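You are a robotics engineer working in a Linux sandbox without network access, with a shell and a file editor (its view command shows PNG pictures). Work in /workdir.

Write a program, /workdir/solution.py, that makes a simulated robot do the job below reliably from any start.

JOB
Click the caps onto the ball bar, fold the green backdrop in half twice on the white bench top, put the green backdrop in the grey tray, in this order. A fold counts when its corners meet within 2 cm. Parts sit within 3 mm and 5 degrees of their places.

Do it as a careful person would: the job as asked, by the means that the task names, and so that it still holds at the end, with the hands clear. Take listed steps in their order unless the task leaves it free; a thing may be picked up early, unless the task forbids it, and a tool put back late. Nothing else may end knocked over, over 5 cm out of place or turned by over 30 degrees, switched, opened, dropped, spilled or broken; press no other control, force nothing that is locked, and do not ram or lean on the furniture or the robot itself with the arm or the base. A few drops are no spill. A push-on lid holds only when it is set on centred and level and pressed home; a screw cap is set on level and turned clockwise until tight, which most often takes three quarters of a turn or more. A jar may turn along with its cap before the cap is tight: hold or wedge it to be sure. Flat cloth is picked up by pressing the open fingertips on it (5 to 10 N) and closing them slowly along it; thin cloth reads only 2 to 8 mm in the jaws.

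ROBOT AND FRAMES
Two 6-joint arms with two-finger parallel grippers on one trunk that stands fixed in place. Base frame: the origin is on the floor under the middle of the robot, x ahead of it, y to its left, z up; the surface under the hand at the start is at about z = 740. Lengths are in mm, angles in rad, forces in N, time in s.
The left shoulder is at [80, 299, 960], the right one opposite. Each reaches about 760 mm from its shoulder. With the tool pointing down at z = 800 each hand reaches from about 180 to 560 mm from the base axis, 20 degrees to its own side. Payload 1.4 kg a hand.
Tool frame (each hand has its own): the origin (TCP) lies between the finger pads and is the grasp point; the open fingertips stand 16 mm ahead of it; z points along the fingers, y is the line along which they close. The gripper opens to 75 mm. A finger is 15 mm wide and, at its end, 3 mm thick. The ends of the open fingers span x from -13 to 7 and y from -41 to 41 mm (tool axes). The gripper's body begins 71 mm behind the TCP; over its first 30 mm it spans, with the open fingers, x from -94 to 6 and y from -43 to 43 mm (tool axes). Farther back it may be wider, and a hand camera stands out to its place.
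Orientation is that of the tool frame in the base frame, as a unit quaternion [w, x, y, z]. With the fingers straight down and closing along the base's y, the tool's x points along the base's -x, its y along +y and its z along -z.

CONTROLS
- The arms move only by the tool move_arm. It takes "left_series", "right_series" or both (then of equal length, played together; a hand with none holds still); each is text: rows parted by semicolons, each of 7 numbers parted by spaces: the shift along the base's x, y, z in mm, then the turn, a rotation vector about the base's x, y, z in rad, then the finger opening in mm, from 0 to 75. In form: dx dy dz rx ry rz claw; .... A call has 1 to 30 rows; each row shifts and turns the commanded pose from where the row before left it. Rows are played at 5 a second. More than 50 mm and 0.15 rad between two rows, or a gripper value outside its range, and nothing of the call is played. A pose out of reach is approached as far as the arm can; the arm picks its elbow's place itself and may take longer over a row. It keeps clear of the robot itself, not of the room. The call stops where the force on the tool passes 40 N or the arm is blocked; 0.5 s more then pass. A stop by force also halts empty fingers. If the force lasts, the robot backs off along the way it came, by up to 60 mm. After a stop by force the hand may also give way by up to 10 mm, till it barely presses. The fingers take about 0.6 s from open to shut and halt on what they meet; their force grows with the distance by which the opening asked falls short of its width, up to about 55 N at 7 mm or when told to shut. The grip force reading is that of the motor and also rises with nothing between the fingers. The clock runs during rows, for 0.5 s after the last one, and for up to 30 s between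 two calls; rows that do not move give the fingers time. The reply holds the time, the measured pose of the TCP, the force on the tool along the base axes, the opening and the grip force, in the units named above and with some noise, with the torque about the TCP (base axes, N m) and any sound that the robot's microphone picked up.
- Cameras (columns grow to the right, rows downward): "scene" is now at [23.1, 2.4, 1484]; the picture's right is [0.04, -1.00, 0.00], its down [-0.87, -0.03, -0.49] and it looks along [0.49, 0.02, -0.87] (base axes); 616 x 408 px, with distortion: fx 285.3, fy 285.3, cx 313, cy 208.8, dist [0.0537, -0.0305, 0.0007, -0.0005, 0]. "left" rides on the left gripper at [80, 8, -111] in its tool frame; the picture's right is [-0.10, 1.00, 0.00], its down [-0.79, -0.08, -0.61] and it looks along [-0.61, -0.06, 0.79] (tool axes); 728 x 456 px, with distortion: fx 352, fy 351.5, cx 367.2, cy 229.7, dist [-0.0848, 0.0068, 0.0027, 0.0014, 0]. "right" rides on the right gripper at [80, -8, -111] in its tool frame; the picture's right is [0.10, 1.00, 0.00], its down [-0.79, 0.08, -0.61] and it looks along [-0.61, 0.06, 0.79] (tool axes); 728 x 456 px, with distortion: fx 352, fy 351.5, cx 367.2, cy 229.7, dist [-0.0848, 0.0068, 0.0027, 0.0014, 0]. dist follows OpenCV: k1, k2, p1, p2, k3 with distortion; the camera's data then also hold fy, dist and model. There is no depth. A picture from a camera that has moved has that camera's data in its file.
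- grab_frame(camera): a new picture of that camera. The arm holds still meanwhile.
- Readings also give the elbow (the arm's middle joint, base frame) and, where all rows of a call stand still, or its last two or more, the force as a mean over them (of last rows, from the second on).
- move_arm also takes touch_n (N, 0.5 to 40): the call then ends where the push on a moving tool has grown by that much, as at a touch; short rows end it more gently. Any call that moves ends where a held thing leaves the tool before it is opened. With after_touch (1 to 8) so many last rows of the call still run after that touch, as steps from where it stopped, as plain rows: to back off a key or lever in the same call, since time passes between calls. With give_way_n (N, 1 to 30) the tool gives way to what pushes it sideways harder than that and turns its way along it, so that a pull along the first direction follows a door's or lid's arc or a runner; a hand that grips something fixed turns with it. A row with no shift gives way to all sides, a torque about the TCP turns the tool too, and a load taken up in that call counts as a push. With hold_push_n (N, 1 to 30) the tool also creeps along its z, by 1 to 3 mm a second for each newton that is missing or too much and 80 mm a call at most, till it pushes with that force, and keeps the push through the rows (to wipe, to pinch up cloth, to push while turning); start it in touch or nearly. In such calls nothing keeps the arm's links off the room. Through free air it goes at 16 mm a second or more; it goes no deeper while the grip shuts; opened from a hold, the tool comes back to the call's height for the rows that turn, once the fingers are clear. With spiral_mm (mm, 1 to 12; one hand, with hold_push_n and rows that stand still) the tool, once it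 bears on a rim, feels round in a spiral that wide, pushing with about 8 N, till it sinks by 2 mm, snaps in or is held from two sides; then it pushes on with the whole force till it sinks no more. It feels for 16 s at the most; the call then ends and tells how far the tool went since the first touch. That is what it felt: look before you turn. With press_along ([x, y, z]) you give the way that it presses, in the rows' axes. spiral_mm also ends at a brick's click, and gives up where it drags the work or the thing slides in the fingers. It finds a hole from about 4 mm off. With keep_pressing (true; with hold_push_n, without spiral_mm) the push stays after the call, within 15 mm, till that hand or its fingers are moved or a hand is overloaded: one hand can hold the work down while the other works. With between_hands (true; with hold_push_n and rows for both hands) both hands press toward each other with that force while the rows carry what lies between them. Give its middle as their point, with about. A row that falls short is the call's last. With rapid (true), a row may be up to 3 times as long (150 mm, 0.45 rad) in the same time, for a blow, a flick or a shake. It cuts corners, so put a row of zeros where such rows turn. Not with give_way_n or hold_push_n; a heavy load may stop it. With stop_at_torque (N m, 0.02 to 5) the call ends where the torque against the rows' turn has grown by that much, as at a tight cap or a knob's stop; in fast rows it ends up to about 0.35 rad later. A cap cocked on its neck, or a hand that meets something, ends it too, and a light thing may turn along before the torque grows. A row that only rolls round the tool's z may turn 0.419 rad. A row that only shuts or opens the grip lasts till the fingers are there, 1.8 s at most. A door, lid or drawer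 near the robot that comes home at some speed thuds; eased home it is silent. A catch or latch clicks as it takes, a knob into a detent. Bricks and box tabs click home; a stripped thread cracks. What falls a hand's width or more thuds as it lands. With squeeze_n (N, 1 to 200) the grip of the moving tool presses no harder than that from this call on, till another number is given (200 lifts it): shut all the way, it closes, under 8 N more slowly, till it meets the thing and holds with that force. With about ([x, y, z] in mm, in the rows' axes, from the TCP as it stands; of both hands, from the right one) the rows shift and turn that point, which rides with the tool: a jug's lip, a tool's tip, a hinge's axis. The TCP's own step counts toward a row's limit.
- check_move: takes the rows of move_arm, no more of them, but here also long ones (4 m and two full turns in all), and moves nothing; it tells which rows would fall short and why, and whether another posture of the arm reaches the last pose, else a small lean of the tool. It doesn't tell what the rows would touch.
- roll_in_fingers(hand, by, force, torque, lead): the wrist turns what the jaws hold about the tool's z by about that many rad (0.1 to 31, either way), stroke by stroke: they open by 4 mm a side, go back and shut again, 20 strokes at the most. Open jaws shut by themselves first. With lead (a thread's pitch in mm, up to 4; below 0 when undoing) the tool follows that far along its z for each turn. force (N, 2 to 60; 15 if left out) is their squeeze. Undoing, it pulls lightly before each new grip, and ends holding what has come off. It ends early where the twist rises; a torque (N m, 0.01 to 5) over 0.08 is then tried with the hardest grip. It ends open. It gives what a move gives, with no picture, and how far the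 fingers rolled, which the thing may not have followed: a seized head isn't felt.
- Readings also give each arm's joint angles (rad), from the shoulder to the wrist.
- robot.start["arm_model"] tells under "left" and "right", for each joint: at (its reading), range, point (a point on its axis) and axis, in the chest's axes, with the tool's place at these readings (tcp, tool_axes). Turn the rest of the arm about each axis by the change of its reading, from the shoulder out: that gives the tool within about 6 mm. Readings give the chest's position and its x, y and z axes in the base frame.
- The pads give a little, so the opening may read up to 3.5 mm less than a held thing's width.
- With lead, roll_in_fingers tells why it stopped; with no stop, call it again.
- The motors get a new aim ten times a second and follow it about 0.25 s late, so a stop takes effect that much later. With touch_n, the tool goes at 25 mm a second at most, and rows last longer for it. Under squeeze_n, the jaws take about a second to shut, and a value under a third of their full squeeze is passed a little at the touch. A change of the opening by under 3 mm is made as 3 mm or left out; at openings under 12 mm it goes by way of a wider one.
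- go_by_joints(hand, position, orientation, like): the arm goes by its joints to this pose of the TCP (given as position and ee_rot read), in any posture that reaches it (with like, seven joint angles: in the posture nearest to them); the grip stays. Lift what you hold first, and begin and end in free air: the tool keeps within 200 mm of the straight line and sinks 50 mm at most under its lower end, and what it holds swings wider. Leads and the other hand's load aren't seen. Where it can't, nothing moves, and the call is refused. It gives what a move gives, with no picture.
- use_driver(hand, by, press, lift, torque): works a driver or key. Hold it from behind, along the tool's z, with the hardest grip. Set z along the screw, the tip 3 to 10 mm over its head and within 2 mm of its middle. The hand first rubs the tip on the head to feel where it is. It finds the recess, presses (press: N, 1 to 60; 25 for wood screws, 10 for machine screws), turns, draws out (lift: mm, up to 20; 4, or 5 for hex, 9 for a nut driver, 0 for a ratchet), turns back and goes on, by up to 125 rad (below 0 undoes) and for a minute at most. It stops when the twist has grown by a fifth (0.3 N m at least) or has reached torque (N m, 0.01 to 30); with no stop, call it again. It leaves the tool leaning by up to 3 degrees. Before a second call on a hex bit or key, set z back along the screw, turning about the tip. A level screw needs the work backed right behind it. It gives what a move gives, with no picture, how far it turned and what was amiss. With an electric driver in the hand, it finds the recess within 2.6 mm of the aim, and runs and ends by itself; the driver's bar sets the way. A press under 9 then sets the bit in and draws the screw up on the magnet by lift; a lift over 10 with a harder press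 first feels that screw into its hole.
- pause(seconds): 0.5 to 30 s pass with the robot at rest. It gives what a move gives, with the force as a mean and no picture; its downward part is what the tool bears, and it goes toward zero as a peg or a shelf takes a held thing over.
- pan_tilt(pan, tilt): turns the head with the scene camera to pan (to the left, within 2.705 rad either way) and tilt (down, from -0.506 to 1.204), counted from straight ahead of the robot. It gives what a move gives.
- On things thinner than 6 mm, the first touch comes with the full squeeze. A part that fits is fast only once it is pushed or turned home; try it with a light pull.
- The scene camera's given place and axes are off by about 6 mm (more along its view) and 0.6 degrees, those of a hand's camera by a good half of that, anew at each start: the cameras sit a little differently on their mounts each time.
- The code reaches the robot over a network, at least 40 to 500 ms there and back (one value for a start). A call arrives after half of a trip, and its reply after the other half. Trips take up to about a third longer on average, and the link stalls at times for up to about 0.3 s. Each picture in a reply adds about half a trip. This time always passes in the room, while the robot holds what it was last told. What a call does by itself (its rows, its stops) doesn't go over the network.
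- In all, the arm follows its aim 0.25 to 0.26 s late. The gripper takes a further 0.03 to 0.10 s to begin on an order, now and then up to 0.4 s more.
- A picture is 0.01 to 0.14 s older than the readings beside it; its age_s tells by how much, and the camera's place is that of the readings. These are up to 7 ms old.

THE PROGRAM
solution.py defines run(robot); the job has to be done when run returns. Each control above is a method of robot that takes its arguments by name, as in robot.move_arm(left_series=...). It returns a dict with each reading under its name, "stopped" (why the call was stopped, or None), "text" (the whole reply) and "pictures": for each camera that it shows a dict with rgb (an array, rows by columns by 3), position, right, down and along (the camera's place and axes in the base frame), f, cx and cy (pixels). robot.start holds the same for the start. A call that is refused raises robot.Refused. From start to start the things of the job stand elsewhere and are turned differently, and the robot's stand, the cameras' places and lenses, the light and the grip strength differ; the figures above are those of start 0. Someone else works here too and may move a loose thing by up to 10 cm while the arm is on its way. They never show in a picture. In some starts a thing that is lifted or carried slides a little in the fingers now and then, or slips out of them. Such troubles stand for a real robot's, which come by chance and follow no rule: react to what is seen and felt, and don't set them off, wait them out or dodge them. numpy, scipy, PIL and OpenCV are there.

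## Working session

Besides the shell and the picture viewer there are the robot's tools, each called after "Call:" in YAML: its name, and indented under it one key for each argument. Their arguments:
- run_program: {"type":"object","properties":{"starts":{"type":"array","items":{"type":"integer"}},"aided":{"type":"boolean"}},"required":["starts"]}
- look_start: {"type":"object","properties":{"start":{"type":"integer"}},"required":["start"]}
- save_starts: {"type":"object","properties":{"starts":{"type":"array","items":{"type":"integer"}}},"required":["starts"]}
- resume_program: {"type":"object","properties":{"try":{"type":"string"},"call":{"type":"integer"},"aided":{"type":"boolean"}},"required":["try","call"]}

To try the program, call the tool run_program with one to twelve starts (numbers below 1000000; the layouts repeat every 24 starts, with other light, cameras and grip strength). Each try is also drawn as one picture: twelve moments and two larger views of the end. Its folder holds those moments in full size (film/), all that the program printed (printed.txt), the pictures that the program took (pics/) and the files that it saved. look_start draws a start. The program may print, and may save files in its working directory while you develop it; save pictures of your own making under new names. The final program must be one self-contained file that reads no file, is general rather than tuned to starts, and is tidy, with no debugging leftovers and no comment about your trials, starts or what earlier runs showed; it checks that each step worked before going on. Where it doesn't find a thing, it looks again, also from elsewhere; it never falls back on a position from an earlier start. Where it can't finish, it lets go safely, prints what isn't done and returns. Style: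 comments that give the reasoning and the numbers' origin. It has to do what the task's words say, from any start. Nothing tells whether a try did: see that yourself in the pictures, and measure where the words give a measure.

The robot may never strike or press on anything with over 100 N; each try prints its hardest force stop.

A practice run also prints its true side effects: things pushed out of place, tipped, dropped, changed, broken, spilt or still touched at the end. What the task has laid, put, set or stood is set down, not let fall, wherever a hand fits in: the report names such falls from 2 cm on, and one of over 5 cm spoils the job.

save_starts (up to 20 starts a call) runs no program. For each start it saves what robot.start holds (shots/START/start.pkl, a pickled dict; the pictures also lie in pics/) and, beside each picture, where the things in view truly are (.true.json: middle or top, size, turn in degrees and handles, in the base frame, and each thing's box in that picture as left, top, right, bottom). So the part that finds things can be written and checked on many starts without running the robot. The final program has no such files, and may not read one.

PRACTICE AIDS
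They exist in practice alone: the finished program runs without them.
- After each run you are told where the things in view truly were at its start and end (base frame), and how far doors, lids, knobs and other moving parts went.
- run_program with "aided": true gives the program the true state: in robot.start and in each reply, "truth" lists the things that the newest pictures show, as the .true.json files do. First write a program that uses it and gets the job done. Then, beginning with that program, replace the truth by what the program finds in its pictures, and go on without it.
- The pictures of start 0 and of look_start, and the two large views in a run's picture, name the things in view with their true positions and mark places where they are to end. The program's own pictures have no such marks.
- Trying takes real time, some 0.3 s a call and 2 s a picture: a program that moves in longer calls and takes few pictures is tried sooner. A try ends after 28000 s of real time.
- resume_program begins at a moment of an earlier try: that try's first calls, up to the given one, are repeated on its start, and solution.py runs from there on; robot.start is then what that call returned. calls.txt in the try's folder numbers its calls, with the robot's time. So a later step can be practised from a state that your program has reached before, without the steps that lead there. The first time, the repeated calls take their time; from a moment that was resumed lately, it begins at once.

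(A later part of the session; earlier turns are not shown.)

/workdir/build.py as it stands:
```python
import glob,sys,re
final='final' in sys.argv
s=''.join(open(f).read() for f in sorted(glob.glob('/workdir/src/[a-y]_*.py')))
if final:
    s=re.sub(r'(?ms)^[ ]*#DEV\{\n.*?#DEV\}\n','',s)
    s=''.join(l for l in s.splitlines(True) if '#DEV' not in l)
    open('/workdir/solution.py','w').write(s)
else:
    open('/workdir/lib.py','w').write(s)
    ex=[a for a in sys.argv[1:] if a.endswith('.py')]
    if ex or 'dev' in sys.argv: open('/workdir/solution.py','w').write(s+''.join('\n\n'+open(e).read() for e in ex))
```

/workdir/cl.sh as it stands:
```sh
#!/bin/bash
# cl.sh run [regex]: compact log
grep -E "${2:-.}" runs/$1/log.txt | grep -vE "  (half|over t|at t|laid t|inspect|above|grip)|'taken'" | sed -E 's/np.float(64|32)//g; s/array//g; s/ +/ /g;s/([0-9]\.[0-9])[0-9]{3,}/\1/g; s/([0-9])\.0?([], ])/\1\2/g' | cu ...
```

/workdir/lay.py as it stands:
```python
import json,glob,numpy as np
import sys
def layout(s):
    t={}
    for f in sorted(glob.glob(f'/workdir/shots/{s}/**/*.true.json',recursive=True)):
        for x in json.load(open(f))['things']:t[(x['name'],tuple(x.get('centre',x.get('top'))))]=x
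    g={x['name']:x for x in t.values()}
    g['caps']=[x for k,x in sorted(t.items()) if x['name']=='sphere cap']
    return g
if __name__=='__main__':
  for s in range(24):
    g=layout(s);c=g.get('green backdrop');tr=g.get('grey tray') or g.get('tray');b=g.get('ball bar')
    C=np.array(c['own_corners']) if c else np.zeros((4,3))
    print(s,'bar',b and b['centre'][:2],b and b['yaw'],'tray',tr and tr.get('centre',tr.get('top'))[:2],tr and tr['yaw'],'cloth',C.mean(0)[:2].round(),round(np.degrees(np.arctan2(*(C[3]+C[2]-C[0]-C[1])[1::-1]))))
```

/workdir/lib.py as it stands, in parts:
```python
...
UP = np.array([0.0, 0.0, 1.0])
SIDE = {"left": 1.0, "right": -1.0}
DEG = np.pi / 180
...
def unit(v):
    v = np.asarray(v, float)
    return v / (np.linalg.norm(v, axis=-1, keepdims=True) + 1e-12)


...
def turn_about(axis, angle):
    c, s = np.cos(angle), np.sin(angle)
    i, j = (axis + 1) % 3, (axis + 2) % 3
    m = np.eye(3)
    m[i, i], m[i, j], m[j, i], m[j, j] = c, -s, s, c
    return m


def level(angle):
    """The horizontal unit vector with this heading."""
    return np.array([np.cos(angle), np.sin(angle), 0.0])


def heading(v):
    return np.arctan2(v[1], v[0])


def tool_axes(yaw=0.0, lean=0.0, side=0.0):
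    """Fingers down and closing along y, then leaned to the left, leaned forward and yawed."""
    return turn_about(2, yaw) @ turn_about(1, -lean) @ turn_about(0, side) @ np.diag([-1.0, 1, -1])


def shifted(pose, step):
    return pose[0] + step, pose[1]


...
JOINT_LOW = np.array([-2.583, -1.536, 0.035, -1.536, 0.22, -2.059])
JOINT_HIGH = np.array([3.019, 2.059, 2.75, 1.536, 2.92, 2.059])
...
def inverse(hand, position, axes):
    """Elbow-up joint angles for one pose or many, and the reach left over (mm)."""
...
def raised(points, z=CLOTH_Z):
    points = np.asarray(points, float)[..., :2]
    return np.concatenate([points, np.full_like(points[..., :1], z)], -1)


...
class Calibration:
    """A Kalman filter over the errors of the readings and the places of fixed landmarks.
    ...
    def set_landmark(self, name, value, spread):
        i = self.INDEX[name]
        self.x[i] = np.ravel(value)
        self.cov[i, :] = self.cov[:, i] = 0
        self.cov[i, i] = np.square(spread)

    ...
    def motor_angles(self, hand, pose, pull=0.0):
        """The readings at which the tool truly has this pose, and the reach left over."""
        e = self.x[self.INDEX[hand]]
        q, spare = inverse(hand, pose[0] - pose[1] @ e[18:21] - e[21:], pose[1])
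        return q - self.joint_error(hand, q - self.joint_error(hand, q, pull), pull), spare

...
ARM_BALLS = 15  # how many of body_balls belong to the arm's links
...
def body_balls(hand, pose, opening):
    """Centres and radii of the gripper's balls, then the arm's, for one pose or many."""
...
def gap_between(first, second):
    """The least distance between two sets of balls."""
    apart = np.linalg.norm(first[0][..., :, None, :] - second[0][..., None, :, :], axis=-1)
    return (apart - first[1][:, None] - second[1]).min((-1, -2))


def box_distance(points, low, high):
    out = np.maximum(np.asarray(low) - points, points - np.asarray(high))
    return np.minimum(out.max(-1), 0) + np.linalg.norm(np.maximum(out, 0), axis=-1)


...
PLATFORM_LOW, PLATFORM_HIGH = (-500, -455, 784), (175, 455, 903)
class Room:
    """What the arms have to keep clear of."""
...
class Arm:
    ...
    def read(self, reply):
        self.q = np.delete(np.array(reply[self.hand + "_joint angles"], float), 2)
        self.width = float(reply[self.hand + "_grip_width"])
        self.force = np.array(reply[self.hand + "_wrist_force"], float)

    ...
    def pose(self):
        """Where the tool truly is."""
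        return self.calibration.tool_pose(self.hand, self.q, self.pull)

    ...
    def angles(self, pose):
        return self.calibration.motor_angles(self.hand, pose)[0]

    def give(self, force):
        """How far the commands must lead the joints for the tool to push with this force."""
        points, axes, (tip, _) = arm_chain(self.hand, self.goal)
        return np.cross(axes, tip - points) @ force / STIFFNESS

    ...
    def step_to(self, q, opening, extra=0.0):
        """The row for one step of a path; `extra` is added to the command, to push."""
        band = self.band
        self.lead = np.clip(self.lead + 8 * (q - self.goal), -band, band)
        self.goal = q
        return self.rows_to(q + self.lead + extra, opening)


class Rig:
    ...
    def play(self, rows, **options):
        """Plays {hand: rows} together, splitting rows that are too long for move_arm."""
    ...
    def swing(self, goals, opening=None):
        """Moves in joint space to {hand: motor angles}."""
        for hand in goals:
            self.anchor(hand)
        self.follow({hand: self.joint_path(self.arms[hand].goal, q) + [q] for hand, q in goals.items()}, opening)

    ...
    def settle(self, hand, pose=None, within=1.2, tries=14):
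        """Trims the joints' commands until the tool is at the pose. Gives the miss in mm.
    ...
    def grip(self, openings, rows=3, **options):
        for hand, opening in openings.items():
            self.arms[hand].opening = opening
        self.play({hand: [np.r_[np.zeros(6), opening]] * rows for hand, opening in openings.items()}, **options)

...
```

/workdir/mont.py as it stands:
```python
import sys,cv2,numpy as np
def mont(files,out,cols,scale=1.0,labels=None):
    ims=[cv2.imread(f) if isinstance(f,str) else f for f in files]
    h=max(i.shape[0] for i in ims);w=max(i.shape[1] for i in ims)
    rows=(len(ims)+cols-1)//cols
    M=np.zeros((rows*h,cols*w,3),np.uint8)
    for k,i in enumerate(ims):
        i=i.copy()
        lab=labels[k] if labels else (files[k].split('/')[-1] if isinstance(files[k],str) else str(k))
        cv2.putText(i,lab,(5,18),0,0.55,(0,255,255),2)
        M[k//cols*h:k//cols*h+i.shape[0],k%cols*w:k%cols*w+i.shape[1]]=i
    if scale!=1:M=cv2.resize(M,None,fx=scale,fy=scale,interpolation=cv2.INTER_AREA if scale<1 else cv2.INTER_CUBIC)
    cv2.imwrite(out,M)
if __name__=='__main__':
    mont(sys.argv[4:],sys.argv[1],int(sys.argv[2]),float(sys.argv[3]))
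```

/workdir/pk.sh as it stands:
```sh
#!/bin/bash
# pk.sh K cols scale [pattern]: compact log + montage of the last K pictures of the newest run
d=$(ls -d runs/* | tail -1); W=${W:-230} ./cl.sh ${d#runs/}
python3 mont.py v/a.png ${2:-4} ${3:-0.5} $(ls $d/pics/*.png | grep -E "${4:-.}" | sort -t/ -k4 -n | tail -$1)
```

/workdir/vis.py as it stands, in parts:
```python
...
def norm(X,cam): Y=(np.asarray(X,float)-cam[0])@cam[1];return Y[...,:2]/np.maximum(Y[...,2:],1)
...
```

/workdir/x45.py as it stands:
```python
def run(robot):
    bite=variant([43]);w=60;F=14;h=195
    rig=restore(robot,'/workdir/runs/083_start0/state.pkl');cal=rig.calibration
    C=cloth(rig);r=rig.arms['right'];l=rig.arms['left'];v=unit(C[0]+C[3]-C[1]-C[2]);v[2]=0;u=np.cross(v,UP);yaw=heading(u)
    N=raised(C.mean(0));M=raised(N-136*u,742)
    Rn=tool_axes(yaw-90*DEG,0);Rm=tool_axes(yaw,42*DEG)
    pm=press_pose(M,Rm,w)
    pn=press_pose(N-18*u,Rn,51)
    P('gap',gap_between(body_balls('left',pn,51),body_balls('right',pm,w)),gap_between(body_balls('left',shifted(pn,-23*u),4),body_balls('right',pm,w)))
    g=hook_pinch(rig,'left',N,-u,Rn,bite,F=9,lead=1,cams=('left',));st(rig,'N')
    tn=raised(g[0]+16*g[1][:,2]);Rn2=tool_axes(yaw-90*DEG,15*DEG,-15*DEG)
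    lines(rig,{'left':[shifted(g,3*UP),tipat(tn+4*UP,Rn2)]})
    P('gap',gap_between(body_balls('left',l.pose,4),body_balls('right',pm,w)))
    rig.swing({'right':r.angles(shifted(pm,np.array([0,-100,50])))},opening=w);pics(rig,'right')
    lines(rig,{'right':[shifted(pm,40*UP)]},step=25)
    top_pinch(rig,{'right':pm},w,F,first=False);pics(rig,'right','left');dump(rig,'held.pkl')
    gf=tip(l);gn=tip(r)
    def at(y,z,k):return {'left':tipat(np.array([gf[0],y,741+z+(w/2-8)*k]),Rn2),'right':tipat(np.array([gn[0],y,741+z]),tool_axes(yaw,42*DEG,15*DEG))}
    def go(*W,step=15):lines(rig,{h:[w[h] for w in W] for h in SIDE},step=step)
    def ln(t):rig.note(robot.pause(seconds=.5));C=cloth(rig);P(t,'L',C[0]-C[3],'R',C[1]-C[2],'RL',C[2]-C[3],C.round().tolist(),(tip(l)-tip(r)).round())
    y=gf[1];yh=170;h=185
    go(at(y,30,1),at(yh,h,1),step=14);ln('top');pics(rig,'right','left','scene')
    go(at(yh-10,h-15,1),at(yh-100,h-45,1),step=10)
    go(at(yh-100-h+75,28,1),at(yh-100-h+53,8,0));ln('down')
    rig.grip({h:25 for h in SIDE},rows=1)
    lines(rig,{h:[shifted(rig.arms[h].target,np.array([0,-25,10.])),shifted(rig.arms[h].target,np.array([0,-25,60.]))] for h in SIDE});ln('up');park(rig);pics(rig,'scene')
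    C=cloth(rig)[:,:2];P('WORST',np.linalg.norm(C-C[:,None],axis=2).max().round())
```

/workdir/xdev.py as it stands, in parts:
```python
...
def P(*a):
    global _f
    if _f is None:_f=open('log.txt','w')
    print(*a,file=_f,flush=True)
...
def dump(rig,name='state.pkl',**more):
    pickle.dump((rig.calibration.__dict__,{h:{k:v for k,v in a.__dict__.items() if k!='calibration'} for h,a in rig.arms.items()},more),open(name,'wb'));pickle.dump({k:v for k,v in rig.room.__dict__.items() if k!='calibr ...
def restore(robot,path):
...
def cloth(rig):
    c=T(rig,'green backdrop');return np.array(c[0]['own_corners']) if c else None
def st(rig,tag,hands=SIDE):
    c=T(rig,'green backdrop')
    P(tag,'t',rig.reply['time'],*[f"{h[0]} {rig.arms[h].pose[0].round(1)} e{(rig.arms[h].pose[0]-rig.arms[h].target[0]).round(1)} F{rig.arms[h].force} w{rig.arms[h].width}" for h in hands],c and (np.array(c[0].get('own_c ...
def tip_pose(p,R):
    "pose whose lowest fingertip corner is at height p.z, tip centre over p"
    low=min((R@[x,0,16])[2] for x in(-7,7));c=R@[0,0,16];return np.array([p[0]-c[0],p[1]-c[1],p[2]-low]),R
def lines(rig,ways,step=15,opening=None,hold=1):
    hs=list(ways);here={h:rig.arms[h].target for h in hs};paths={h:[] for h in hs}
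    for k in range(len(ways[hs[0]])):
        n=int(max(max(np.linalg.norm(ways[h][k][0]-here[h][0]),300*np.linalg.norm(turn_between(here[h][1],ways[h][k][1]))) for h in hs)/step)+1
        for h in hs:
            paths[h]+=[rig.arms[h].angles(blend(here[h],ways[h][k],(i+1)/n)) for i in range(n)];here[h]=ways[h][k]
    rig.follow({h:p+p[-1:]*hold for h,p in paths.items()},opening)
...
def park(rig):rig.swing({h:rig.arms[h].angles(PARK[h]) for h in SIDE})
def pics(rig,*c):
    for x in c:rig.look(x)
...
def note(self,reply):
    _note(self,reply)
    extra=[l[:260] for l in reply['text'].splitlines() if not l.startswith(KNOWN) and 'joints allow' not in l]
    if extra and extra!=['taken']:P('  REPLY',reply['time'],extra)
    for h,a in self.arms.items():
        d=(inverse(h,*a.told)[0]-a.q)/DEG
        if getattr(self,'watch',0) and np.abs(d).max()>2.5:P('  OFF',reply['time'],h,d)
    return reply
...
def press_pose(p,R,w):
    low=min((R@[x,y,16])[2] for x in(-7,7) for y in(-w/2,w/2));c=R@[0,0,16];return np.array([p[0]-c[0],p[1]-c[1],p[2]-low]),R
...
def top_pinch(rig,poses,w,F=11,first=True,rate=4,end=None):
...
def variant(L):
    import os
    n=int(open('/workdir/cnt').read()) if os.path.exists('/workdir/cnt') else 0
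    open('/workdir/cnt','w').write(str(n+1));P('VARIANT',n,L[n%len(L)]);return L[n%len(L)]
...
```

Call:
resume_program:
  try: "083_start0"
  call: 77
  aided: true

```text
start 0: the program crashed; ended at 142 s after 2 calls; force stops 1, the hardest at 40 N; side effects: bd cloth is still touched; picture: runs/089_start0/film.png
truly, at the start (base frame, mm): sphere cap middle [653.0, 451.0, 759.0], turned -31.0 degrees; sphere cap middle [361.0, 394.0, 759.0], turned 169.0 degrees; sphere cap middle [281.0, 362.0, 759.0], turned -144.0 degrees; sphere cap middle [476.0, 379.0, 759.0], turned 149.0 degrees; green backdrop middle [440.0, 44.0, 741.0], its own corners [[278.0, 225.0, 741.0], [296.0, -154.0, 741.0], [604.0, -137.0, 741.0], [582.0, 241.0, 742.0]], 98% lying open; white bench top top [498.0, -295.0, 740.0], turned -90.0 degrees; tray top [412.0, -342.0, 744.0], turned -90.0 degrees; ball bar middle [383.0, 290.0, 771.0], turned -90.0 degrees; grey tray middle [412.0, -342.0, 752.0], turned -90.0 degrees
truly, at the end (base frame, mm): sphere cap middle [653.0, 451.0, 759.0], turned -31.0 degrees; sphere cap middle [361.0, 394.0, 759.0], turned 169.0 degrees; sphere cap middle [281.0, 362.0, 759.0], turned -144.0 degrees; sphere cap middle [476.0, 379.0, 759.0], turned 149.0 degrees; green backdrop middle [450.0, 41.0, 741.0], its own corners [[518.0, 235.0, 741.0], [523.0, -152.0, 741.0], [524.0, -151.0, 742.0], [518.0, 232.0, 743.0]], 50% lying open; white bench top top [498.0, -295.0, 740.0], turned -90.0 degrees; tray top [412.0, -342.0, 744.0], turned -90.0 degrees; hexagon post middle [351.0, -546.0, 776.0], turned -90.0 degrees; hexagon post middle [409.0, -546.0, 776.0], turned -90.0 degrees; ball bar middle [383.0, 290.0, 771.0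], turned -90.0 degrees; hexagon post middle [351.0, -604.0, 776.0], turned -90.0 degrees; hexagon post middle [467.0, -546.0, 776.0], turned -90.0 degrees; grey tray middle [412.0, -342.0, 752.0], turned -90.0 degrees; hexagon post middle [409.0, -604.0, 776.0], turned -90.0 degrees; post holder middle [438.0, -575.0, 747.0], turned -90.0 degrees; hexagon post middle [467.0, -604.0, 776.0], turned -90.0 degrees
Traceback (most recent call last):
  File "solution.py", line 1907, in run
    g=hook_pinch(rig,'left',N,-u,Rn,bite,F=9,lead=1,cams=('left',));st(rig,'N')
  File "solution.py", line 1878, in hook_pinch
    lines(rig,{h:[shifted(pose,18*UP),shifted(pose,14*UP),shifted(pose,11*UP)]},opening=w)
    ~~~~~^^^^^^^^^^^^^^^^^^^^^^^^^^^^^^^^^^^^^^^^^^^^^^^^^^^^^^^^^^^^^^^^^^^^^^^^^^^^^^^^^
  File "solution.py", line 1702, in lines
    rig.follow({h:p+p[-1:]*hold for h,p in paths.items()},opening)
    ~~~~~~~~~~^^^^^^^^^^^^^^^^^^^^^^^^^^^^^^^^^^^^^^^^^^^^^^^^^^^^
  File "solution.py", line 1011, in follow
    self.play({hand: [self.arms[hand].step_to(q, self.arms[hand].opening if opening is None else opening)
    ~~~~~~~~~^^^^^^^^^^^^^^^^^^^^^^^^^^^^^^^^^^^^^^^^^^^^^^^^^^^^^^^^^^^^^^^^^^^^^^^^^^^^^^^^^^^^^^^^^^^^
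  File "solution.py", line 993, in play
    raise Stopped(self.reply["stopped"] or "a pose was out of reach")
<run_path>.Stopped: stopped in row 4 (left hand): the force on the tool passed its limit at 40 N (the readings are from after the stop); the commanded pose is now the measured one
```

```bash
cd /workdir && ./pk.sh 12 4 0.5
```

```text
VARIANT 0 43
gap 14.8 26.1
 REPLY 141.8 ['stopped in row 4 (left hand): the force on the tool passed its limit at 40 N (the readings are from after the stop); the commanded pose is now the measured one']
```

View /workdir/v/a.png

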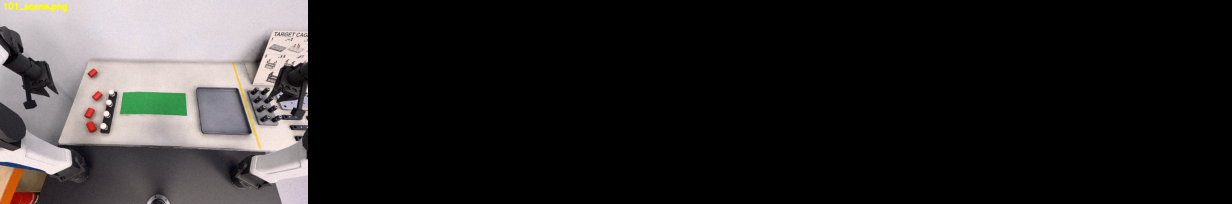

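```bash
cd /workdir && python3 build.py && cat > t35.py <<'E'
from lib import *
exec(open('xdev.py').read())
for h,s in SIDE.items():
  for ln in(0,10,20,30):
    p=press_pose(np.array([503,41,741.]),tool_axes(-s*90*DEG,ln*DEG),51);q,sp=inverse(h,*p);print(h,ln,q,sp)
E
python3 t35.py
```

```text
left 0 [ 0.6   1.5   0.24  1.4   1.57 -0.97] -1.814931585087379
left 10 [ 0.55  1.2   0.83  1.03  1.42 -1.02] 21.986266914651594
left 20 [ 0.49  1.07  1.07  0.82  1.26 -1.05] 43.986763175367685
left 30 [ 0.44  1.    1.24  0.66  1.1  -1.08] 63.74882940927904
right 0 [ 0.72  1.51  0.24  1.4   1.57 -0.86] -51.90484655113369
right 10 [ 0.67  1.49  0.24  1.3   1.43 -0.89] -23.633535280520277
right 20 [ 0.63  1.38  0.47  1.08  1.29 -0.92] 3.4460000081528506
right 30 [ 0.58  1.17  0.91  0.75  1.14 -0.93] 28.832306100325866
```

```bash
cd /workdir && sed -i 's/Rn=tool_axes(yaw-90\*DEG,0)/Rn=tool_axes(yaw-90*DEG,20*DEG)/; s/Rn2=tool_axes(yaw-90\*DEG,15\*DEG,-15\*DEG)/Rn2=tool_axes(yaw-90*DEG,28*DEG,0)/' x45.py && rm -f cnt; python3 build.py xdev.py x45.py
```

```text
(no output)
```

Call:
resume_program:
  try: "083_start0"
  call: 77
  aided: true

```text
start 0: the program ran to its end; ended at 201 s after 43 calls; force stops 0; side effects: none; picture: runs/090_start0/film.png
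truly, at the start (base frame, mm): sphere cap middle [653.0, 451.0, 759.0], turned -31.0 degrees; sphere cap middle [361.0, 394.0, 759.0], turned 169.0 degrees; sphere cap middle [281.0, 362.0, 759.0], turned -144.0 degrees; sphere cap middle [476.0, 379.0, 759.0], turned 149.0 degrees; green backdrop middle [440.0, 44.0, 741.0], its own corners [[278.0, 225.0, 741.0], [296.0, -154.0, 741.0], [604.0, -137.0, 741.0], [582.0, 241.0, 742.0]], 98% lying open; white bench top top [498.0, -295.0, 740.0], turned -90.0 degrees; tray top [412.0, -342.0, 744.0], turned -90.0 degrees; ball bar middle [383.0, 290.0, 771.0], turned -90.0 degrees; grey tray middle [412.0, -342.0, 752.0], turned -90.0 degrees
truly, at the end (base frame, mm): sphere cap middle [653.0, 451.0, 759.0], turned -31.0 degrees; sphere cap middle [361.0, 394.0, 759.0], turned 169.0 degrees; sphere cap middle [281.0, 362.0, 759.0], turned -144.0 degrees; sphere cap middle [476.0, 379.0, 759.0], turned 149.0 degrees; green backdrop middle [435.0, -8.0, 745.0], its own corners [[484.0, 117.0, 741.0], [531.0, 42.0, 742.0], [538.0, 33.0, 741.0], [479.0, 116.0, 743.0]], 30% lying open; white bench top top [498.0, -295.0, 740.0], turned -90.0 degrees; tray top [412.0, -342.0, 744.0], turned -90.0 degrees; hexagon post middle [351.0, -546.0, 776.0], turned -90.0 degrees; hexagon post middle [409.0, -546.0, 776.0], turned -90.0 degrees; hexagon post middle [351.0, -604.0, 776.0], turned -90.0 degrees; hexagon post middle [467.0, -546.0, 776.0], turned -90.0 degrees; grey tray middle [412.0, -342.0, 752.0], turned -90.0 degrees; ball bar middle [383.0, 290.0, 771.0], turned -90.0 degrees; hexagon post middle [409.0, -604.0, 776.0], turned -90.0 degrees; post holder middle [438.0, -575.0, 747.0], turned -90.0 degrees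; hexagon post middle [467.0, -604.0, 776.0], turned -90.0 degrees
```

```bash
cd /workdir && ./pk.sh 12 4 0.5
```

```text
VARIANT 0 43
gap 44.5 28.1
press left [-2.76 0.57 0.73] tilt 0.4 13.4
shut left [(42, -5, (-0.6)), (34, -9, (-1.0)), (26, -6, (-0.5)), (18, -3, (0.4)), (7, 0, (0.7))] w 6.8 31.0
N t 151.7 l [478.4 48 757.3] e[-1.2 0.8 -0 ] F[ 8.6 -2.3 7.4] w6.8 r [ 330.8 -440.1 999.7] e[ 0 -0.5 0.6] F[ 1.2 -0.8 -1.8] w30.3 ([[522, 228, 741], [528, -139, 741], [528, -138, 743], [521, 226, 743]], 760, 0.48)
gap 23.5
press t 164.2 r [371.3 39.4 760 ] e[-1.3 -0.3 0.4] F[-2.9 -0.9 20.3] w59.8 ([[518, 228, 741], [521, -138, 741], [521, -137, 743], [517, 225, 743]], 762, 0.47)
shut t 172.9 r [375 37.7 759.4] e[ 2.3 -2 -0.2] F[-2.8 -1.1 18.2] w4.1 ([[489, 228, 741], [494, -140, 741], [495, -139, 743], [489, 225, 743]], 763, 0.43)
[54.7]
top L [ 3 -2 -3] R [-3 7 -7] RL [ 18 -59 19] [[524, 207, 789], [536, 157, 804], [539, 150, 811], [521, 209, 792]] [85 2 16]
down L [ 6 1 -3] R [-6 9 1] RL [ 57 -85 -3] [[488, 118, 741], [533, 41, 742], [539, 32, 741], [482, 117, 744]] [87 -0 -3]
up L [ 5 1 -2] R [-7 9 1] RL [ 59 -83 -2] [[484, 117, 741], [531, 42, 742], [538, 33, 741], [479, 116, 743]] [99 -7 15]
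WORST 102.0
```

View /workdir/v/a.png

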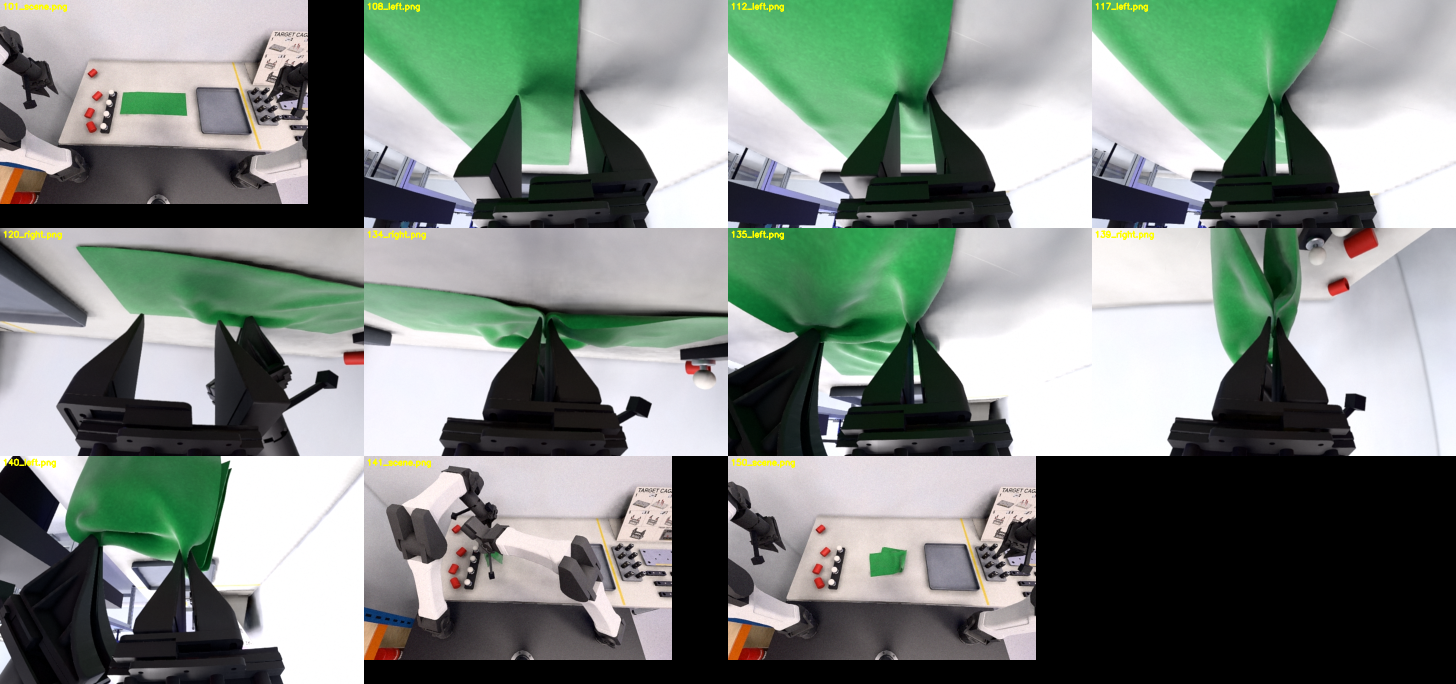

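```bash
cd /workdir && cat > x46.py <<'E'
def run(robot):
    F=variant([7])
    rig=restore(robot,'/workdir/runs/083_start0/state.pkl');cal=rig.calibration
    C=cloth(rig);r=rig.arms['right'];l=rig.arms['left'];v=unit(C[0]+C[3]-C[1]-C[2]);v[2]=0;u=np.cross(v,UP);yaw=heading(u)
    c=raised(C.mean(0)-77*u,742);w=75;y0=-90*DEG;goal=np.array([470,50,742.]);turn_by=np.pi/2-yaw
    def at(t,z=0):return press_pose(c+t*(goal-c)+z*UP,tool_axes(y0+t*turn_by),w)
    P([cal.motor_angles('left',at(t)) for t in(0,.5,1)])
    rig.swing({'left':l.angles(at(0,50))},opening=w)
    lines(rig,{'left':[at(0,16),at(0,9)]});rig.settle('left',at(0,9),within=2,tries=2)
    rows=[l.step_to(l.angles(at(0,z)),w) for z in(6,3,0)];e=l.give(-F*UP)
    rig.play({'left':rows+[l.step_to(l.goal,w,e*t) for t in(.5,1,1)]});st(rig,'press')
    for a in(0,.5):
        rows=[]
        for t in np.linspace(a,a+.5,11)[1:]:
            q=l.angles(at(t));rows.append(l.step_to(q,w,l.give(-F*UP)))
        rig.play({'left':rows});st(rig,'turn',['left']);P(heading(-l.pose[1][:,0])/DEG);pics(rig,'left','scene')
    lines(rig,{'left':[at(1,10),at(1,80)]});park(rig);st(rig,'end');pics(rig,'scene');dump(rig)
E
rm -f cnt; python3 build.py xdev.py x46.py; python3 lay.py | head -30
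```

```text
0 bar [383.0, 290.0] -90.0 tray [412.0, -342.0] -90.0 cloth [440.  44.] 3
1 bar [433.0, 290.0] -90.0 tray [464.0, -370.0] -88.0 cloth [479.  13.] 8
2 bar [483.0, 340.0] -90.0 tray [565.0, -274.0] -85.0 cloth [492.  82.] 8
3 bar [433.0, 390.0] -90.0 tray [536.0, -239.0] -91.0 cloth [440. 134.] 3
4 bar [483.0, 290.0] -90.0 tray [534.0, -341.0] -90.0 cloth [551.  36.] 5
5 bar [383.0, 290.0] -90.0 tray [395.0, -358.0] -84.0 cloth [439.  30.] 12
6 bar [383.0, 290.0] -90.0 tray [404.0, -333.0] -86.0 cloth [433.  22.] 8
7 bar [483.0, 290.0] -90.0 tray [553.0, -377.0] -87.0 cloth [534.  26.] 3
8 bar [533.0, 190.0] -90.0 tray [537.0, -461.0] -85.0 cloth [544. -52.] 5
9 bar [433.0, 340.0] -90.0 tray [513.0, -323.0] -87.0 cloth [524.  84.] 9
10 bar [383.0, 290.0] -90.0 tray [436.0, -350.0] -103.0 cloth [444.  20.] 5
11 bar [533.0, 240.0] -90.0 tray [524.0, -404.0] -92.0 cloth [582. -10.] 8
12 bar [433.0, 340.0] -90.0 tray [549.0, -313.0] -99.0 cloth [441.  64.] 4
13 bar [483.0, 290.0] -90.0 tray [487.0, -348.0] -90.0 cloth [499.  42.] 3
14 bar [483.0, 340.0] -90.0 tray [507.0, -312.0] -95.0 cloth [552.  62.] 9
15 bar [483.0, 290.0] -90.0 tray [506.0, -340.0] -98.0 cloth [533.  34.] 4
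16 bar [483.0, 340.0] -90.0 tray [548.0, -310.0] -82.0 cloth [504.  84.] 3
17 bar [383.0, 340.0] -90.0 tray [390.0, -287.0] -96.0 cloth [439.  60.] 6
18 bar [483.0, 390.0] -90.0 tray [554.0, -236.0] -95.0 cloth [544. 104.] 5
19 bar [433.0, 290.0] -90.0 tray [502.0, -354.0] -78.0 cloth [486.  22.] 14
20 bar [433.0, 290.0] -90.0 tray [511.0, -373.0] -92.0 cloth [529.  22.] 8
21 bar [483.0, 340.0] -90.0 tray [559.0, -289.0] -78.0 cloth [548.  82.] -1
22 bar [483.0, 290.0] -90.0 tray [598.0, -346.0] -97.0 cloth [540.  38.] 3
23 bar [483.0, 290.0] -90.0 tray [508.0, -344.0] -82.0 cloth [485.  36.] 8
```

Call:
resume_program:
  try: "083_start0"
  call: 77
  aided: true

```text
start 0: the program ran to its end; ended at 156 s after 13 calls; force stops 0; side effects: none; picture: runs/091_start0/film.png
truly, at the start (base frame, mm): sphere cap middle [653.0, 451.0, 759.0], turned -31.0 degrees; sphere cap middle [361.0, 394.0, 759.0], turned 169.0 degrees; sphere cap middle [281.0, 362.0, 759.0], turned -144.0 degrees; sphere cap middle [476.0, 379.0, 759.0], turned 149.0 degrees; green backdrop middle [440.0, 44.0, 741.0], its own corners [[278.0, 225.0, 741.0], [296.0, -154.0, 741.0], [604.0, -137.0, 741.0], [582.0, 241.0, 742.0]], 98% lying open; white bench top top [498.0, -295.0, 740.0], turned -90.0 degrees; tray top [412.0, -342.0, 744.0], turned -90.0 degrees; ball bar middle [383.0, 290.0, 771.0], turned -90.0 degrees; grey tray middle [412.0, -342.0, 752.0], turned -90.0 degrees
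truly, at the end (base frame, mm): sphere cap middle [653.0, 451.0, 759.0], turned -31.0 degrees; sphere cap middle [361.0, 394.0, 759.0], turned 169.0 degrees; sphere cap middle [281.0, 362.0, 759.0], turned -144.0 degrees; sphere cap middle [476.0, 379.0, 759.0], turned 149.0 degrees; green backdrop middle [478.0, 66.0, 744.0], its own corners [[404.0, 225.0, 741.0], [658.0, 48.0, 741.0], [658.0, 49.0, 742.0], [406.0, 222.0, 743.0]], 45% lying open; white bench top top [498.0, -295.0, 740.0], turned -90.0 degrees; tray top [412.0, -342.0, 744.0], turned -90.0 degrees; hexagon post middle [351.0, -546.0, 776.0], turned -90.0 degrees; hexagon post middle [409.0, -546.0, 776.0], turned -90.0 degrees; hexagon post middle [351.0, -604.0, 776.0], turned -90.0 degrees; hexagon post middle [467.0, -546.0, 776.0], turned -90.0 degrees; grey tray middle [412.0, -342.0, 752.0], turned -90.0 degrees; ball bar middle [383.0, 290.0, 771.0], turned -90.0 degrees; hexagon post middle [409.0, -604.0, 776.0], turned -90.0 degrees; post holder middle [438.0, -575.0, 747.0], turned -90.0 degrees; hexagon post middle [467.0, -604.0, 776.0], turned -90.0 degrees
```

```bash
cd /workdir && ./pk.sh 5 3 0.7
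```

```text
VARIANT 0 7
[(([ 0.69, 1.07, 1.1 , 0.94, 1.57, -0.91]), (44.2)), (([ 0.61, 1.22, 0.8 , 1.09, 1.57, -0.21]), (18.8)), (([0.52, 1.25, 0.74, 1.11, 1.57, 0.47]), (15.1))]
press t 144.4 l [441.3 39.4 758.8] e[-1.8 0.5 -0.6] F[-1.2 -0.2 10.7] w74.8 r [ 330.9 -439.1 998.6] e[ 0.1 0.5 -0.5] F[ 1.8 -0.9 -2.4] w30.3 ([[518, 235, 741], [523, -153, 741], [523, -152, 742], [518, 232, 743]], 747, 0.5)
turn t 147 l [459.2 37.5 759.9] e[ 1.6 -5.8 -0 ] F[-10.2 5.6 8.4] w74.8 ([[482, 238, 741], [605, -92, 741], [605, -90, 742], [482, 235, 743]], 769, 0.47)
-47.0
turn t 149.8 l [465.6 47.9 757.6] e[-2.7 -2.2 1.6] F[ 8.4 -5.5 5.8] w74.8 ([[406, 226, 741], [658, 46, 741], [657, 48, 742], [408, 223, 743]], 774, 0.44)
-2.3
end t 156.2 l [327.7 439.7 999 ] e[-2 0.3 0.5] F[5.3 2.1 3.2] w74.8 r [ 331.2 -440.3 1000.2] e[ 0.4 -0.7 1.2] F[ 1.1 -1.1 -2.6] w30.3 ([[404, 225, 741], [658, 48, 741], [658, 49, 742], [406, 222, 743]], 772, 0.45)
```

View /workdir/v/a.png

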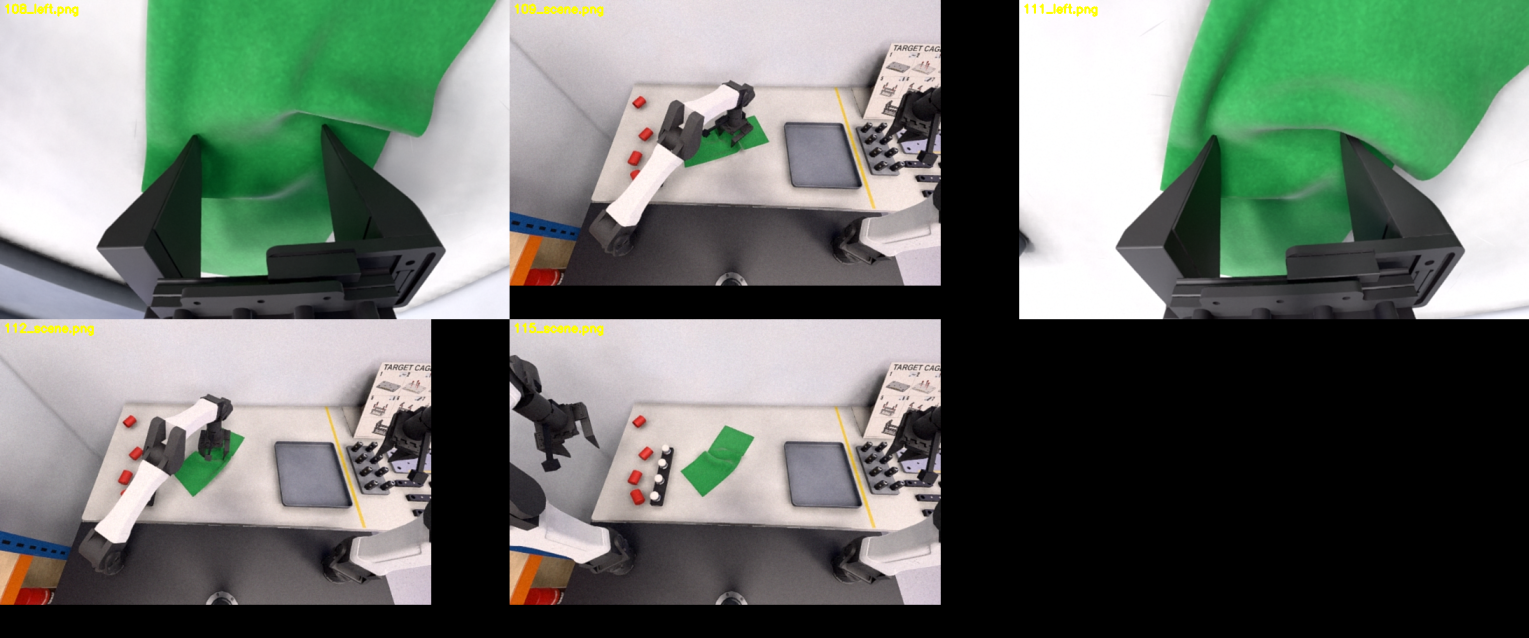

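```bash
cd /workdir && cat > t36.py <<'E'
from lib import *
exec(open('xdev.py').read())
cal=Calibration();room=Room(cal);room.frame=np.array([483,290,0.]);cal.set_landmark('bar',[483,290,0],1)
def marg(h,p):
    q,sp=inverse(h,*p);return round(sp),round(100*min((q-JOINT_LOW).min(),(JOINT_HIGH-q).min()))
def plat(h,p,w):
    c,r=body_balls(h,p,w);return round((box_distance(c,PLATFORM_LOW,PLATFORM_HIGH)-r)[:-ARM_BALLS].min()),round((box_distance(c,PLATFORM_LOW,PLATFORM_HIGH)-r)[-8:].min())
for n,m in(('right','left'),('left','right')):
  s=SIDE[n]
  for cy in((50,130) if s<0 else(-50,0)):
    for psi in(0,10,20,30):
      for xn in(360,385):
        u=level(s*psi*DEG);c=np.array([xn+77*u[0],cy,741]);out=[]
        pn=press_pose(c-63*u,tool_axes(s*psi*DEG+np.pi,-33*DEG),75);pb=shifted(pn,-35*u)
        for ml in(10,20,30):
            pm=press_pose(c+63*u,tool_axes(s*psi*DEG,ml*DEG),60)
            out.append((marg(m,pm)[0],round(gap_between(body_balls(n,pn,75),body_balls(m,pm,60)))))
        print(n,cy,psi,xn,'N',marg(n,pn),marg(n,pb),plat(n,pb,40),'M',out)
E
python3 t36.py
```

```text
right 50 0 360 N (164, -6) (176, 4) (-10, -13) M [(29, 13), (69, 28), (107, 5)]
right 50 0 385 N (154, -12) (168, -3) (15, 11) M [(8, 13), (47, 28), (86, 5)]
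right 50 10 360 N (124, 18) (128, 27) (-8, -9) M [(26, 13), (68, 28), (109, 5)]
right 50 10 385 N (115, 12) (121, 21) (17, 15) M [(4, 13), (47, 28), (89, 5)]
right 50 20 360 N (82, 41) (79, 50) (-1, 0) M [(26, 13), (70, 28), (113, 5)]
right 50 20 385 N (74, 35) (73, 44) (24, 24) M [(4, -6), (49, 28), (92, 5)]
right 50 30 360 N (41, 57) (32, 48) (11, 12) M [(29, 5), (74, 28), (118, 5)]
right 50 30 385 N (33, 55) (26, 46) (36, 37) M [(8, -21), (53, 27), (98, 5)]
right 130 0 360 N (89, 3) (98, 11) (-10, -12) M [(64, 13), (106, 28), (147, 5)]
right 130 0 385 N (80, -2) (91, 5) (15, 12) M [(40, 13), (83, 28), (124, 5)]
right 130 10 360 N (47, 26) (49, 34) (-8, -8) M [(62, 13), (106, 28), (149, 5)]
right 130 10 385 N (40, 20) (44, 28) (17, 16) M [(39, 13), (83, 28), (126, 5)]
right 130 20 360 N (5, 38) (1, 25) (-1, 0) M [(63, 13), (108, 28), (153, 5)]
right 130 20 385 N (-2, 21) (-5, 21) (24, 23) M [(40, 13), (86, 28), (130, 5)]
right 130 30 360 N (-36, 12) (-46, 8) (11, 0) M [(68, 13), (114, 28), (158, 5)]
right 130 30 385 N (-43, 14) (-52, 11) (36, 21) M [(46, 13), (91, 28), (135, 5)]
left -50 0 360 N (164, -6) (176, 4) (-10, -13) M [(29, 13), (69, 28), (107, 5)]
left -50 0 385 N (154, -12) (168, -3) (15, 11) M [(8, 13), (47, 28), (86, 5)]
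left -50 10 360 N (124, 18) (128, 27) (-8, -9) M [(26, 13), (68, 28), (109, 5)]
left -50 10 385 N (115, 12) (121, 21) (17, 15) M [(4, 13), (47, 28), (89, 5)]
left -50 20 360 N (82, 41) (79, 50) (-1, 0) M [(26, 13), (70, 28), (113, 5)]
left -50 20 385 N (74, 35) (73, 44) (24, 24) M [(4, -6), (49, 28), (92, 5)]
left -50 30 360 N (41, 57) (32, 48) (11, 12) M [(29, 5), (74, 28), (118, 5)]
left -50 30 385 N (33, 55) (26, 46) (36, 37) M [(8, -21), (53, 27), (98, 5)]
left 0 0 360 N (210, -13) (223, -3) (-10, -14) M [(3, 13), (40, 28), (76, 5)]
left 0 0 385 N (199, -19) (214, -10) (15, 10) M [(-18, 13), (20, 28), (57, 5)]
left 0 10 360 N (171, 11) (176, 22) (-8, -9) M [(-1, 13), (39, 28), (79, 5)]
left 0 10 385 N (161, 5) (169, 15) (17, 15) M [(-22, 13), (19, 28), (60, 5)]
left 0 20 360 N (130, 35) (128, 45) (-1, -1) M [(-3, -9), (41, 28), (83, 5)]
left 0 20 385 N (120, 29) (121, 38) (24, 24) M [(-23, -11), (21, 22), (64, 5)]
left 0 30 360 N (88, 57) (81, 67) (11, 12) M [(0, -45), (44, 13), (88, 5)]
left 0 30 385 N (79, 51) (73, 61) (36, 37) M [(-20, -48), (25, 1), (69, 5)]
```

```bash
cd /workdir && cat > x47.py <<'E'
def run(robot):
    off=2;psi=-15*DEG
    rig=restore(robot,'/workdir/runs/017_start0/state.pkl');cal=rig.calibration
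    C=cloth(rig);w=40;L=308
    u=unit(C[2]+C[3]-C[0]-C[1]);u[2]=0;v=np.cross(UP,u);yaw=heading(u)
    def R(h,lean,yaw=0):return turn_about(2,yaw)@turn_about(1,-lean*DEG)@tool_axes(-SIDE[h]*np.pi/2)
    g={h:raised(C[0 if h=='left' else 1]+(L/2+off)*u-SIDE[h]*v*14) for h in SIDE}
    top_pinch(rig,{h:press_pose(g[h],R(h,0,yaw),w) for h in SIDE},w)
    span=np.linalg.norm(rig.arms['left'].pose[0]-rig.arms['right'].pose[0])-2
    u=level(psi);v=np.cross(UP,u);end=np.array([380,72,741.])+(154-15)*u
    def at(s,z,lean):return {h:tip_pose(end+s*u+SIDE[h]*span/2*v+z*UP,R(h,lean*(1 if h=='left' else .3),psi)) for h in SIDE}
    def go(*W,step=20):lines(rig,{h:[w[h] for w in W] for h in SIDE},step=step)
    P([cal.motor_angles(h,at(30,8,20)[h]) for h in SIDE])
    lines(rig,{h:[shifted(rig.arms[h].target,30*UP)] for h in SIDE})
    go(at(-L/2,L/2,0),at(-L/2-30,L/2+20,0));rig.note(robot.pause(seconds=1));st(rig,'hang')
    go(at(-L/2-20,L/2,0),at(-L/2+55,L/2-45,0),step=10);st(rig,'ramp')
    go(at(-25,28,10))
    go(at(0,8,15),step=10);st(rig,'down');pics(rig,'left','right')
    rig.grip({h:20 for h in SIDE},rows=1);pics(rig,'left','right')
    go(at(32,9,22),step=6);pics(rig,'left','right')
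    go(at(30,90,22));pics(rig,'left','right')
    park(rig);rig.note(robot.pause(seconds=.5));st(rig,'end');dump(rig);pics(rig,'scene')
E
rm -f cnt; python3 build.py xdev.py x47.py
```

```text
(no output)
```

Call:
resume_program:
  try: "017_start0"
  call: 55
  aided: true

```text
start 0: the program ran to its end; ended at 140 s after 31 calls; force stops 0; side effects: none; picture: runs/092_start0/film.png
truly, at the start (base frame, mm): sphere cap middle [653.0, 451.0, 759.0], turned -31.0 degrees; sphere cap middle [361.0, 394.0, 759.0], turned 169.0 degrees; sphere cap middle [281.0, 362.0, 759.0], turned -144.0 degrees; sphere cap middle [476.0, 379.0, 759.0], turned 149.0 degrees; green backdrop middle [440.0, 44.0, 741.0], its own corners [[278.0, 225.0, 741.0], [296.0, -154.0, 741.0], [604.0, -137.0, 741.0], [582.0, 241.0, 742.0]], 98% lying open; white bench top top [498.0, -295.0, 740.0], turned -90.0 degrees; tray top [412.0, -342.0, 744.0], turned -90.0 degrees; ball bar middle [383.0, 290.0, 771.0], turned -90.0 degrees; grey tray middle [412.0, -342.0, 752.0], turned -90.0 degrees
truly, at the end (base frame, mm): sphere cap middle [653.0, 451.0, 759.0], turned -31.0 degrees; sphere cap middle [361.0, 394.0, 759.0], turned 169.0 degrees; sphere cap middle [281.0, 362.0, 759.0], turned -144.0 degrees; sphere cap middle [476.0, 379.0, 759.0], turned 149.0 degrees; green backdrop middle [472.0, 48.0, 742.0], its own corners [[453.0, 254.0, 741.0], [351.0, -121.0, 742.0], [358.0, -121.0, 741.0], [461.0, 250.0, 741.0]], 51% lying open; white bench top top [498.0, -295.0, 740.0], turned -90.0 degrees; tray top [412.0, -342.0, 744.0], turned -90.0 degrees; hexagon post middle [351.0, -546.0, 776.0], turned -90.0 degrees; hexagon post middle [409.0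, -546.0, 776.0], turned -90.0 degrees; hexagon post middle [351.0, -604.0, 776.0], turned -90.0 degrees; hexagon post middle [467.0, -546.0, 776.0], turned -90.0 degrees; grey tray middle [412.0, -342.0, 752.0], turned -90.0 degrees; ball bar middle [383.0, 290.0, 771.0], turned -90.0 degrees; hexagon post middle [409.0, -604.0, 776.0], turned -90.0 degrees; post holder middle [438.0, -575.0, 747.0], turned -90.0 degrees; hexagon post middle [467.0, -604.0, 776.0], turned -90.0 degrees
```

```bash
cd /workdir && ./pk.sh 9 5 0.42; tail -2 $(ls -d runs/* | tail -1)/calls.txt | cut -c1-100
```

```text
press t 104 l [432.7 218.9 755.9] e[-1.7 -0 -2.2] F[ 1.2 -0.8 15.3] w40.1 r [ 450.9 -129.7 760.3] e[0.1 0.6 2 ] F[ 1.6 1.8 17.3] w39.8 ([[278, 225, 741], [296, -154, 741], [604, -137, 741], [582, 241, 742]], 752, 0.98)
shut t 113.4 l [433.8 218.9 755 ] e[-0.6 -0 -3.2] F[-1.1 -0.3 14.6] w4.1 r [ 448.7 -130.6 760 ] e[-2.1 -0.2 1.6] F[-1 0.9 17.8] w4.8 ([[297, 231, 741], [314, -157, 741], [590, -143, 741], [572, 241, 742]], 759, 0.93)
[7.6, 7]
[(([ 0.29, 0.92, 1.44, 0.39, 1.58, -1.56]), (86.1)), (([ 0.44, 1.01, 1.2 , 0.84, 1.6 , -0.88]), (60.4))]
hang t 119.8 l [379.4 250 929.4] e[-2.2 -3.1 -0.2] F[ 6.1 -1.9 0.1] w2 r [293 -83.6 927.2] e[-0.2 1.3 -3.2] F[6.4 3.5 0.4] w2 ([[392, 271, 774], [293, -102, 769], [302, -103, 769], [402, 264, 776]], 925, 0.12)
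ramp t 123 l [462.2 228.7 864.7] e[-1.9 -0.1 -3.2] F[-7.5 2.3 -1.2] w2 r [ 371.3 -104.9 864.5] e[-1.3 0.9 -2.3] F[-7.2 -3.4 -0.6] w2 ([[393, 267, 749], [299, -107, 742], [306, -107, 741], [410, 263, 741]], 858, 0.31)
down t 126.5 l [554 205.5 768.1] e[-1.7 2.6 1.8] F[-8.9 2.2 3.7] w2 r [ 463.7 -130.7 767.4] e[-3.1 -0.8 1.7] F[-9 -3.8 4 ] w2 ([[432, 261, 741], [327, -113, 742], [334, -113, 741], [440, 257, 741]], 759, 0.5)
end t 139.9 l [328.3 440.7 997.4] e[-1.9 0.8 -1.2] F[5.5 2 2.1] w20.1 r [ 330.7 -439.8 998.9] e[-0.4 -0 -0.7] F[ 6.2 -2.3 2.6] w20.1 ([[453, 254, 741], [351, -121, 742], [358, -121, 741], [461, 250, 741]], 755, 0.51)
85 139.9 s pause
86 140.0 s grab_frame
```

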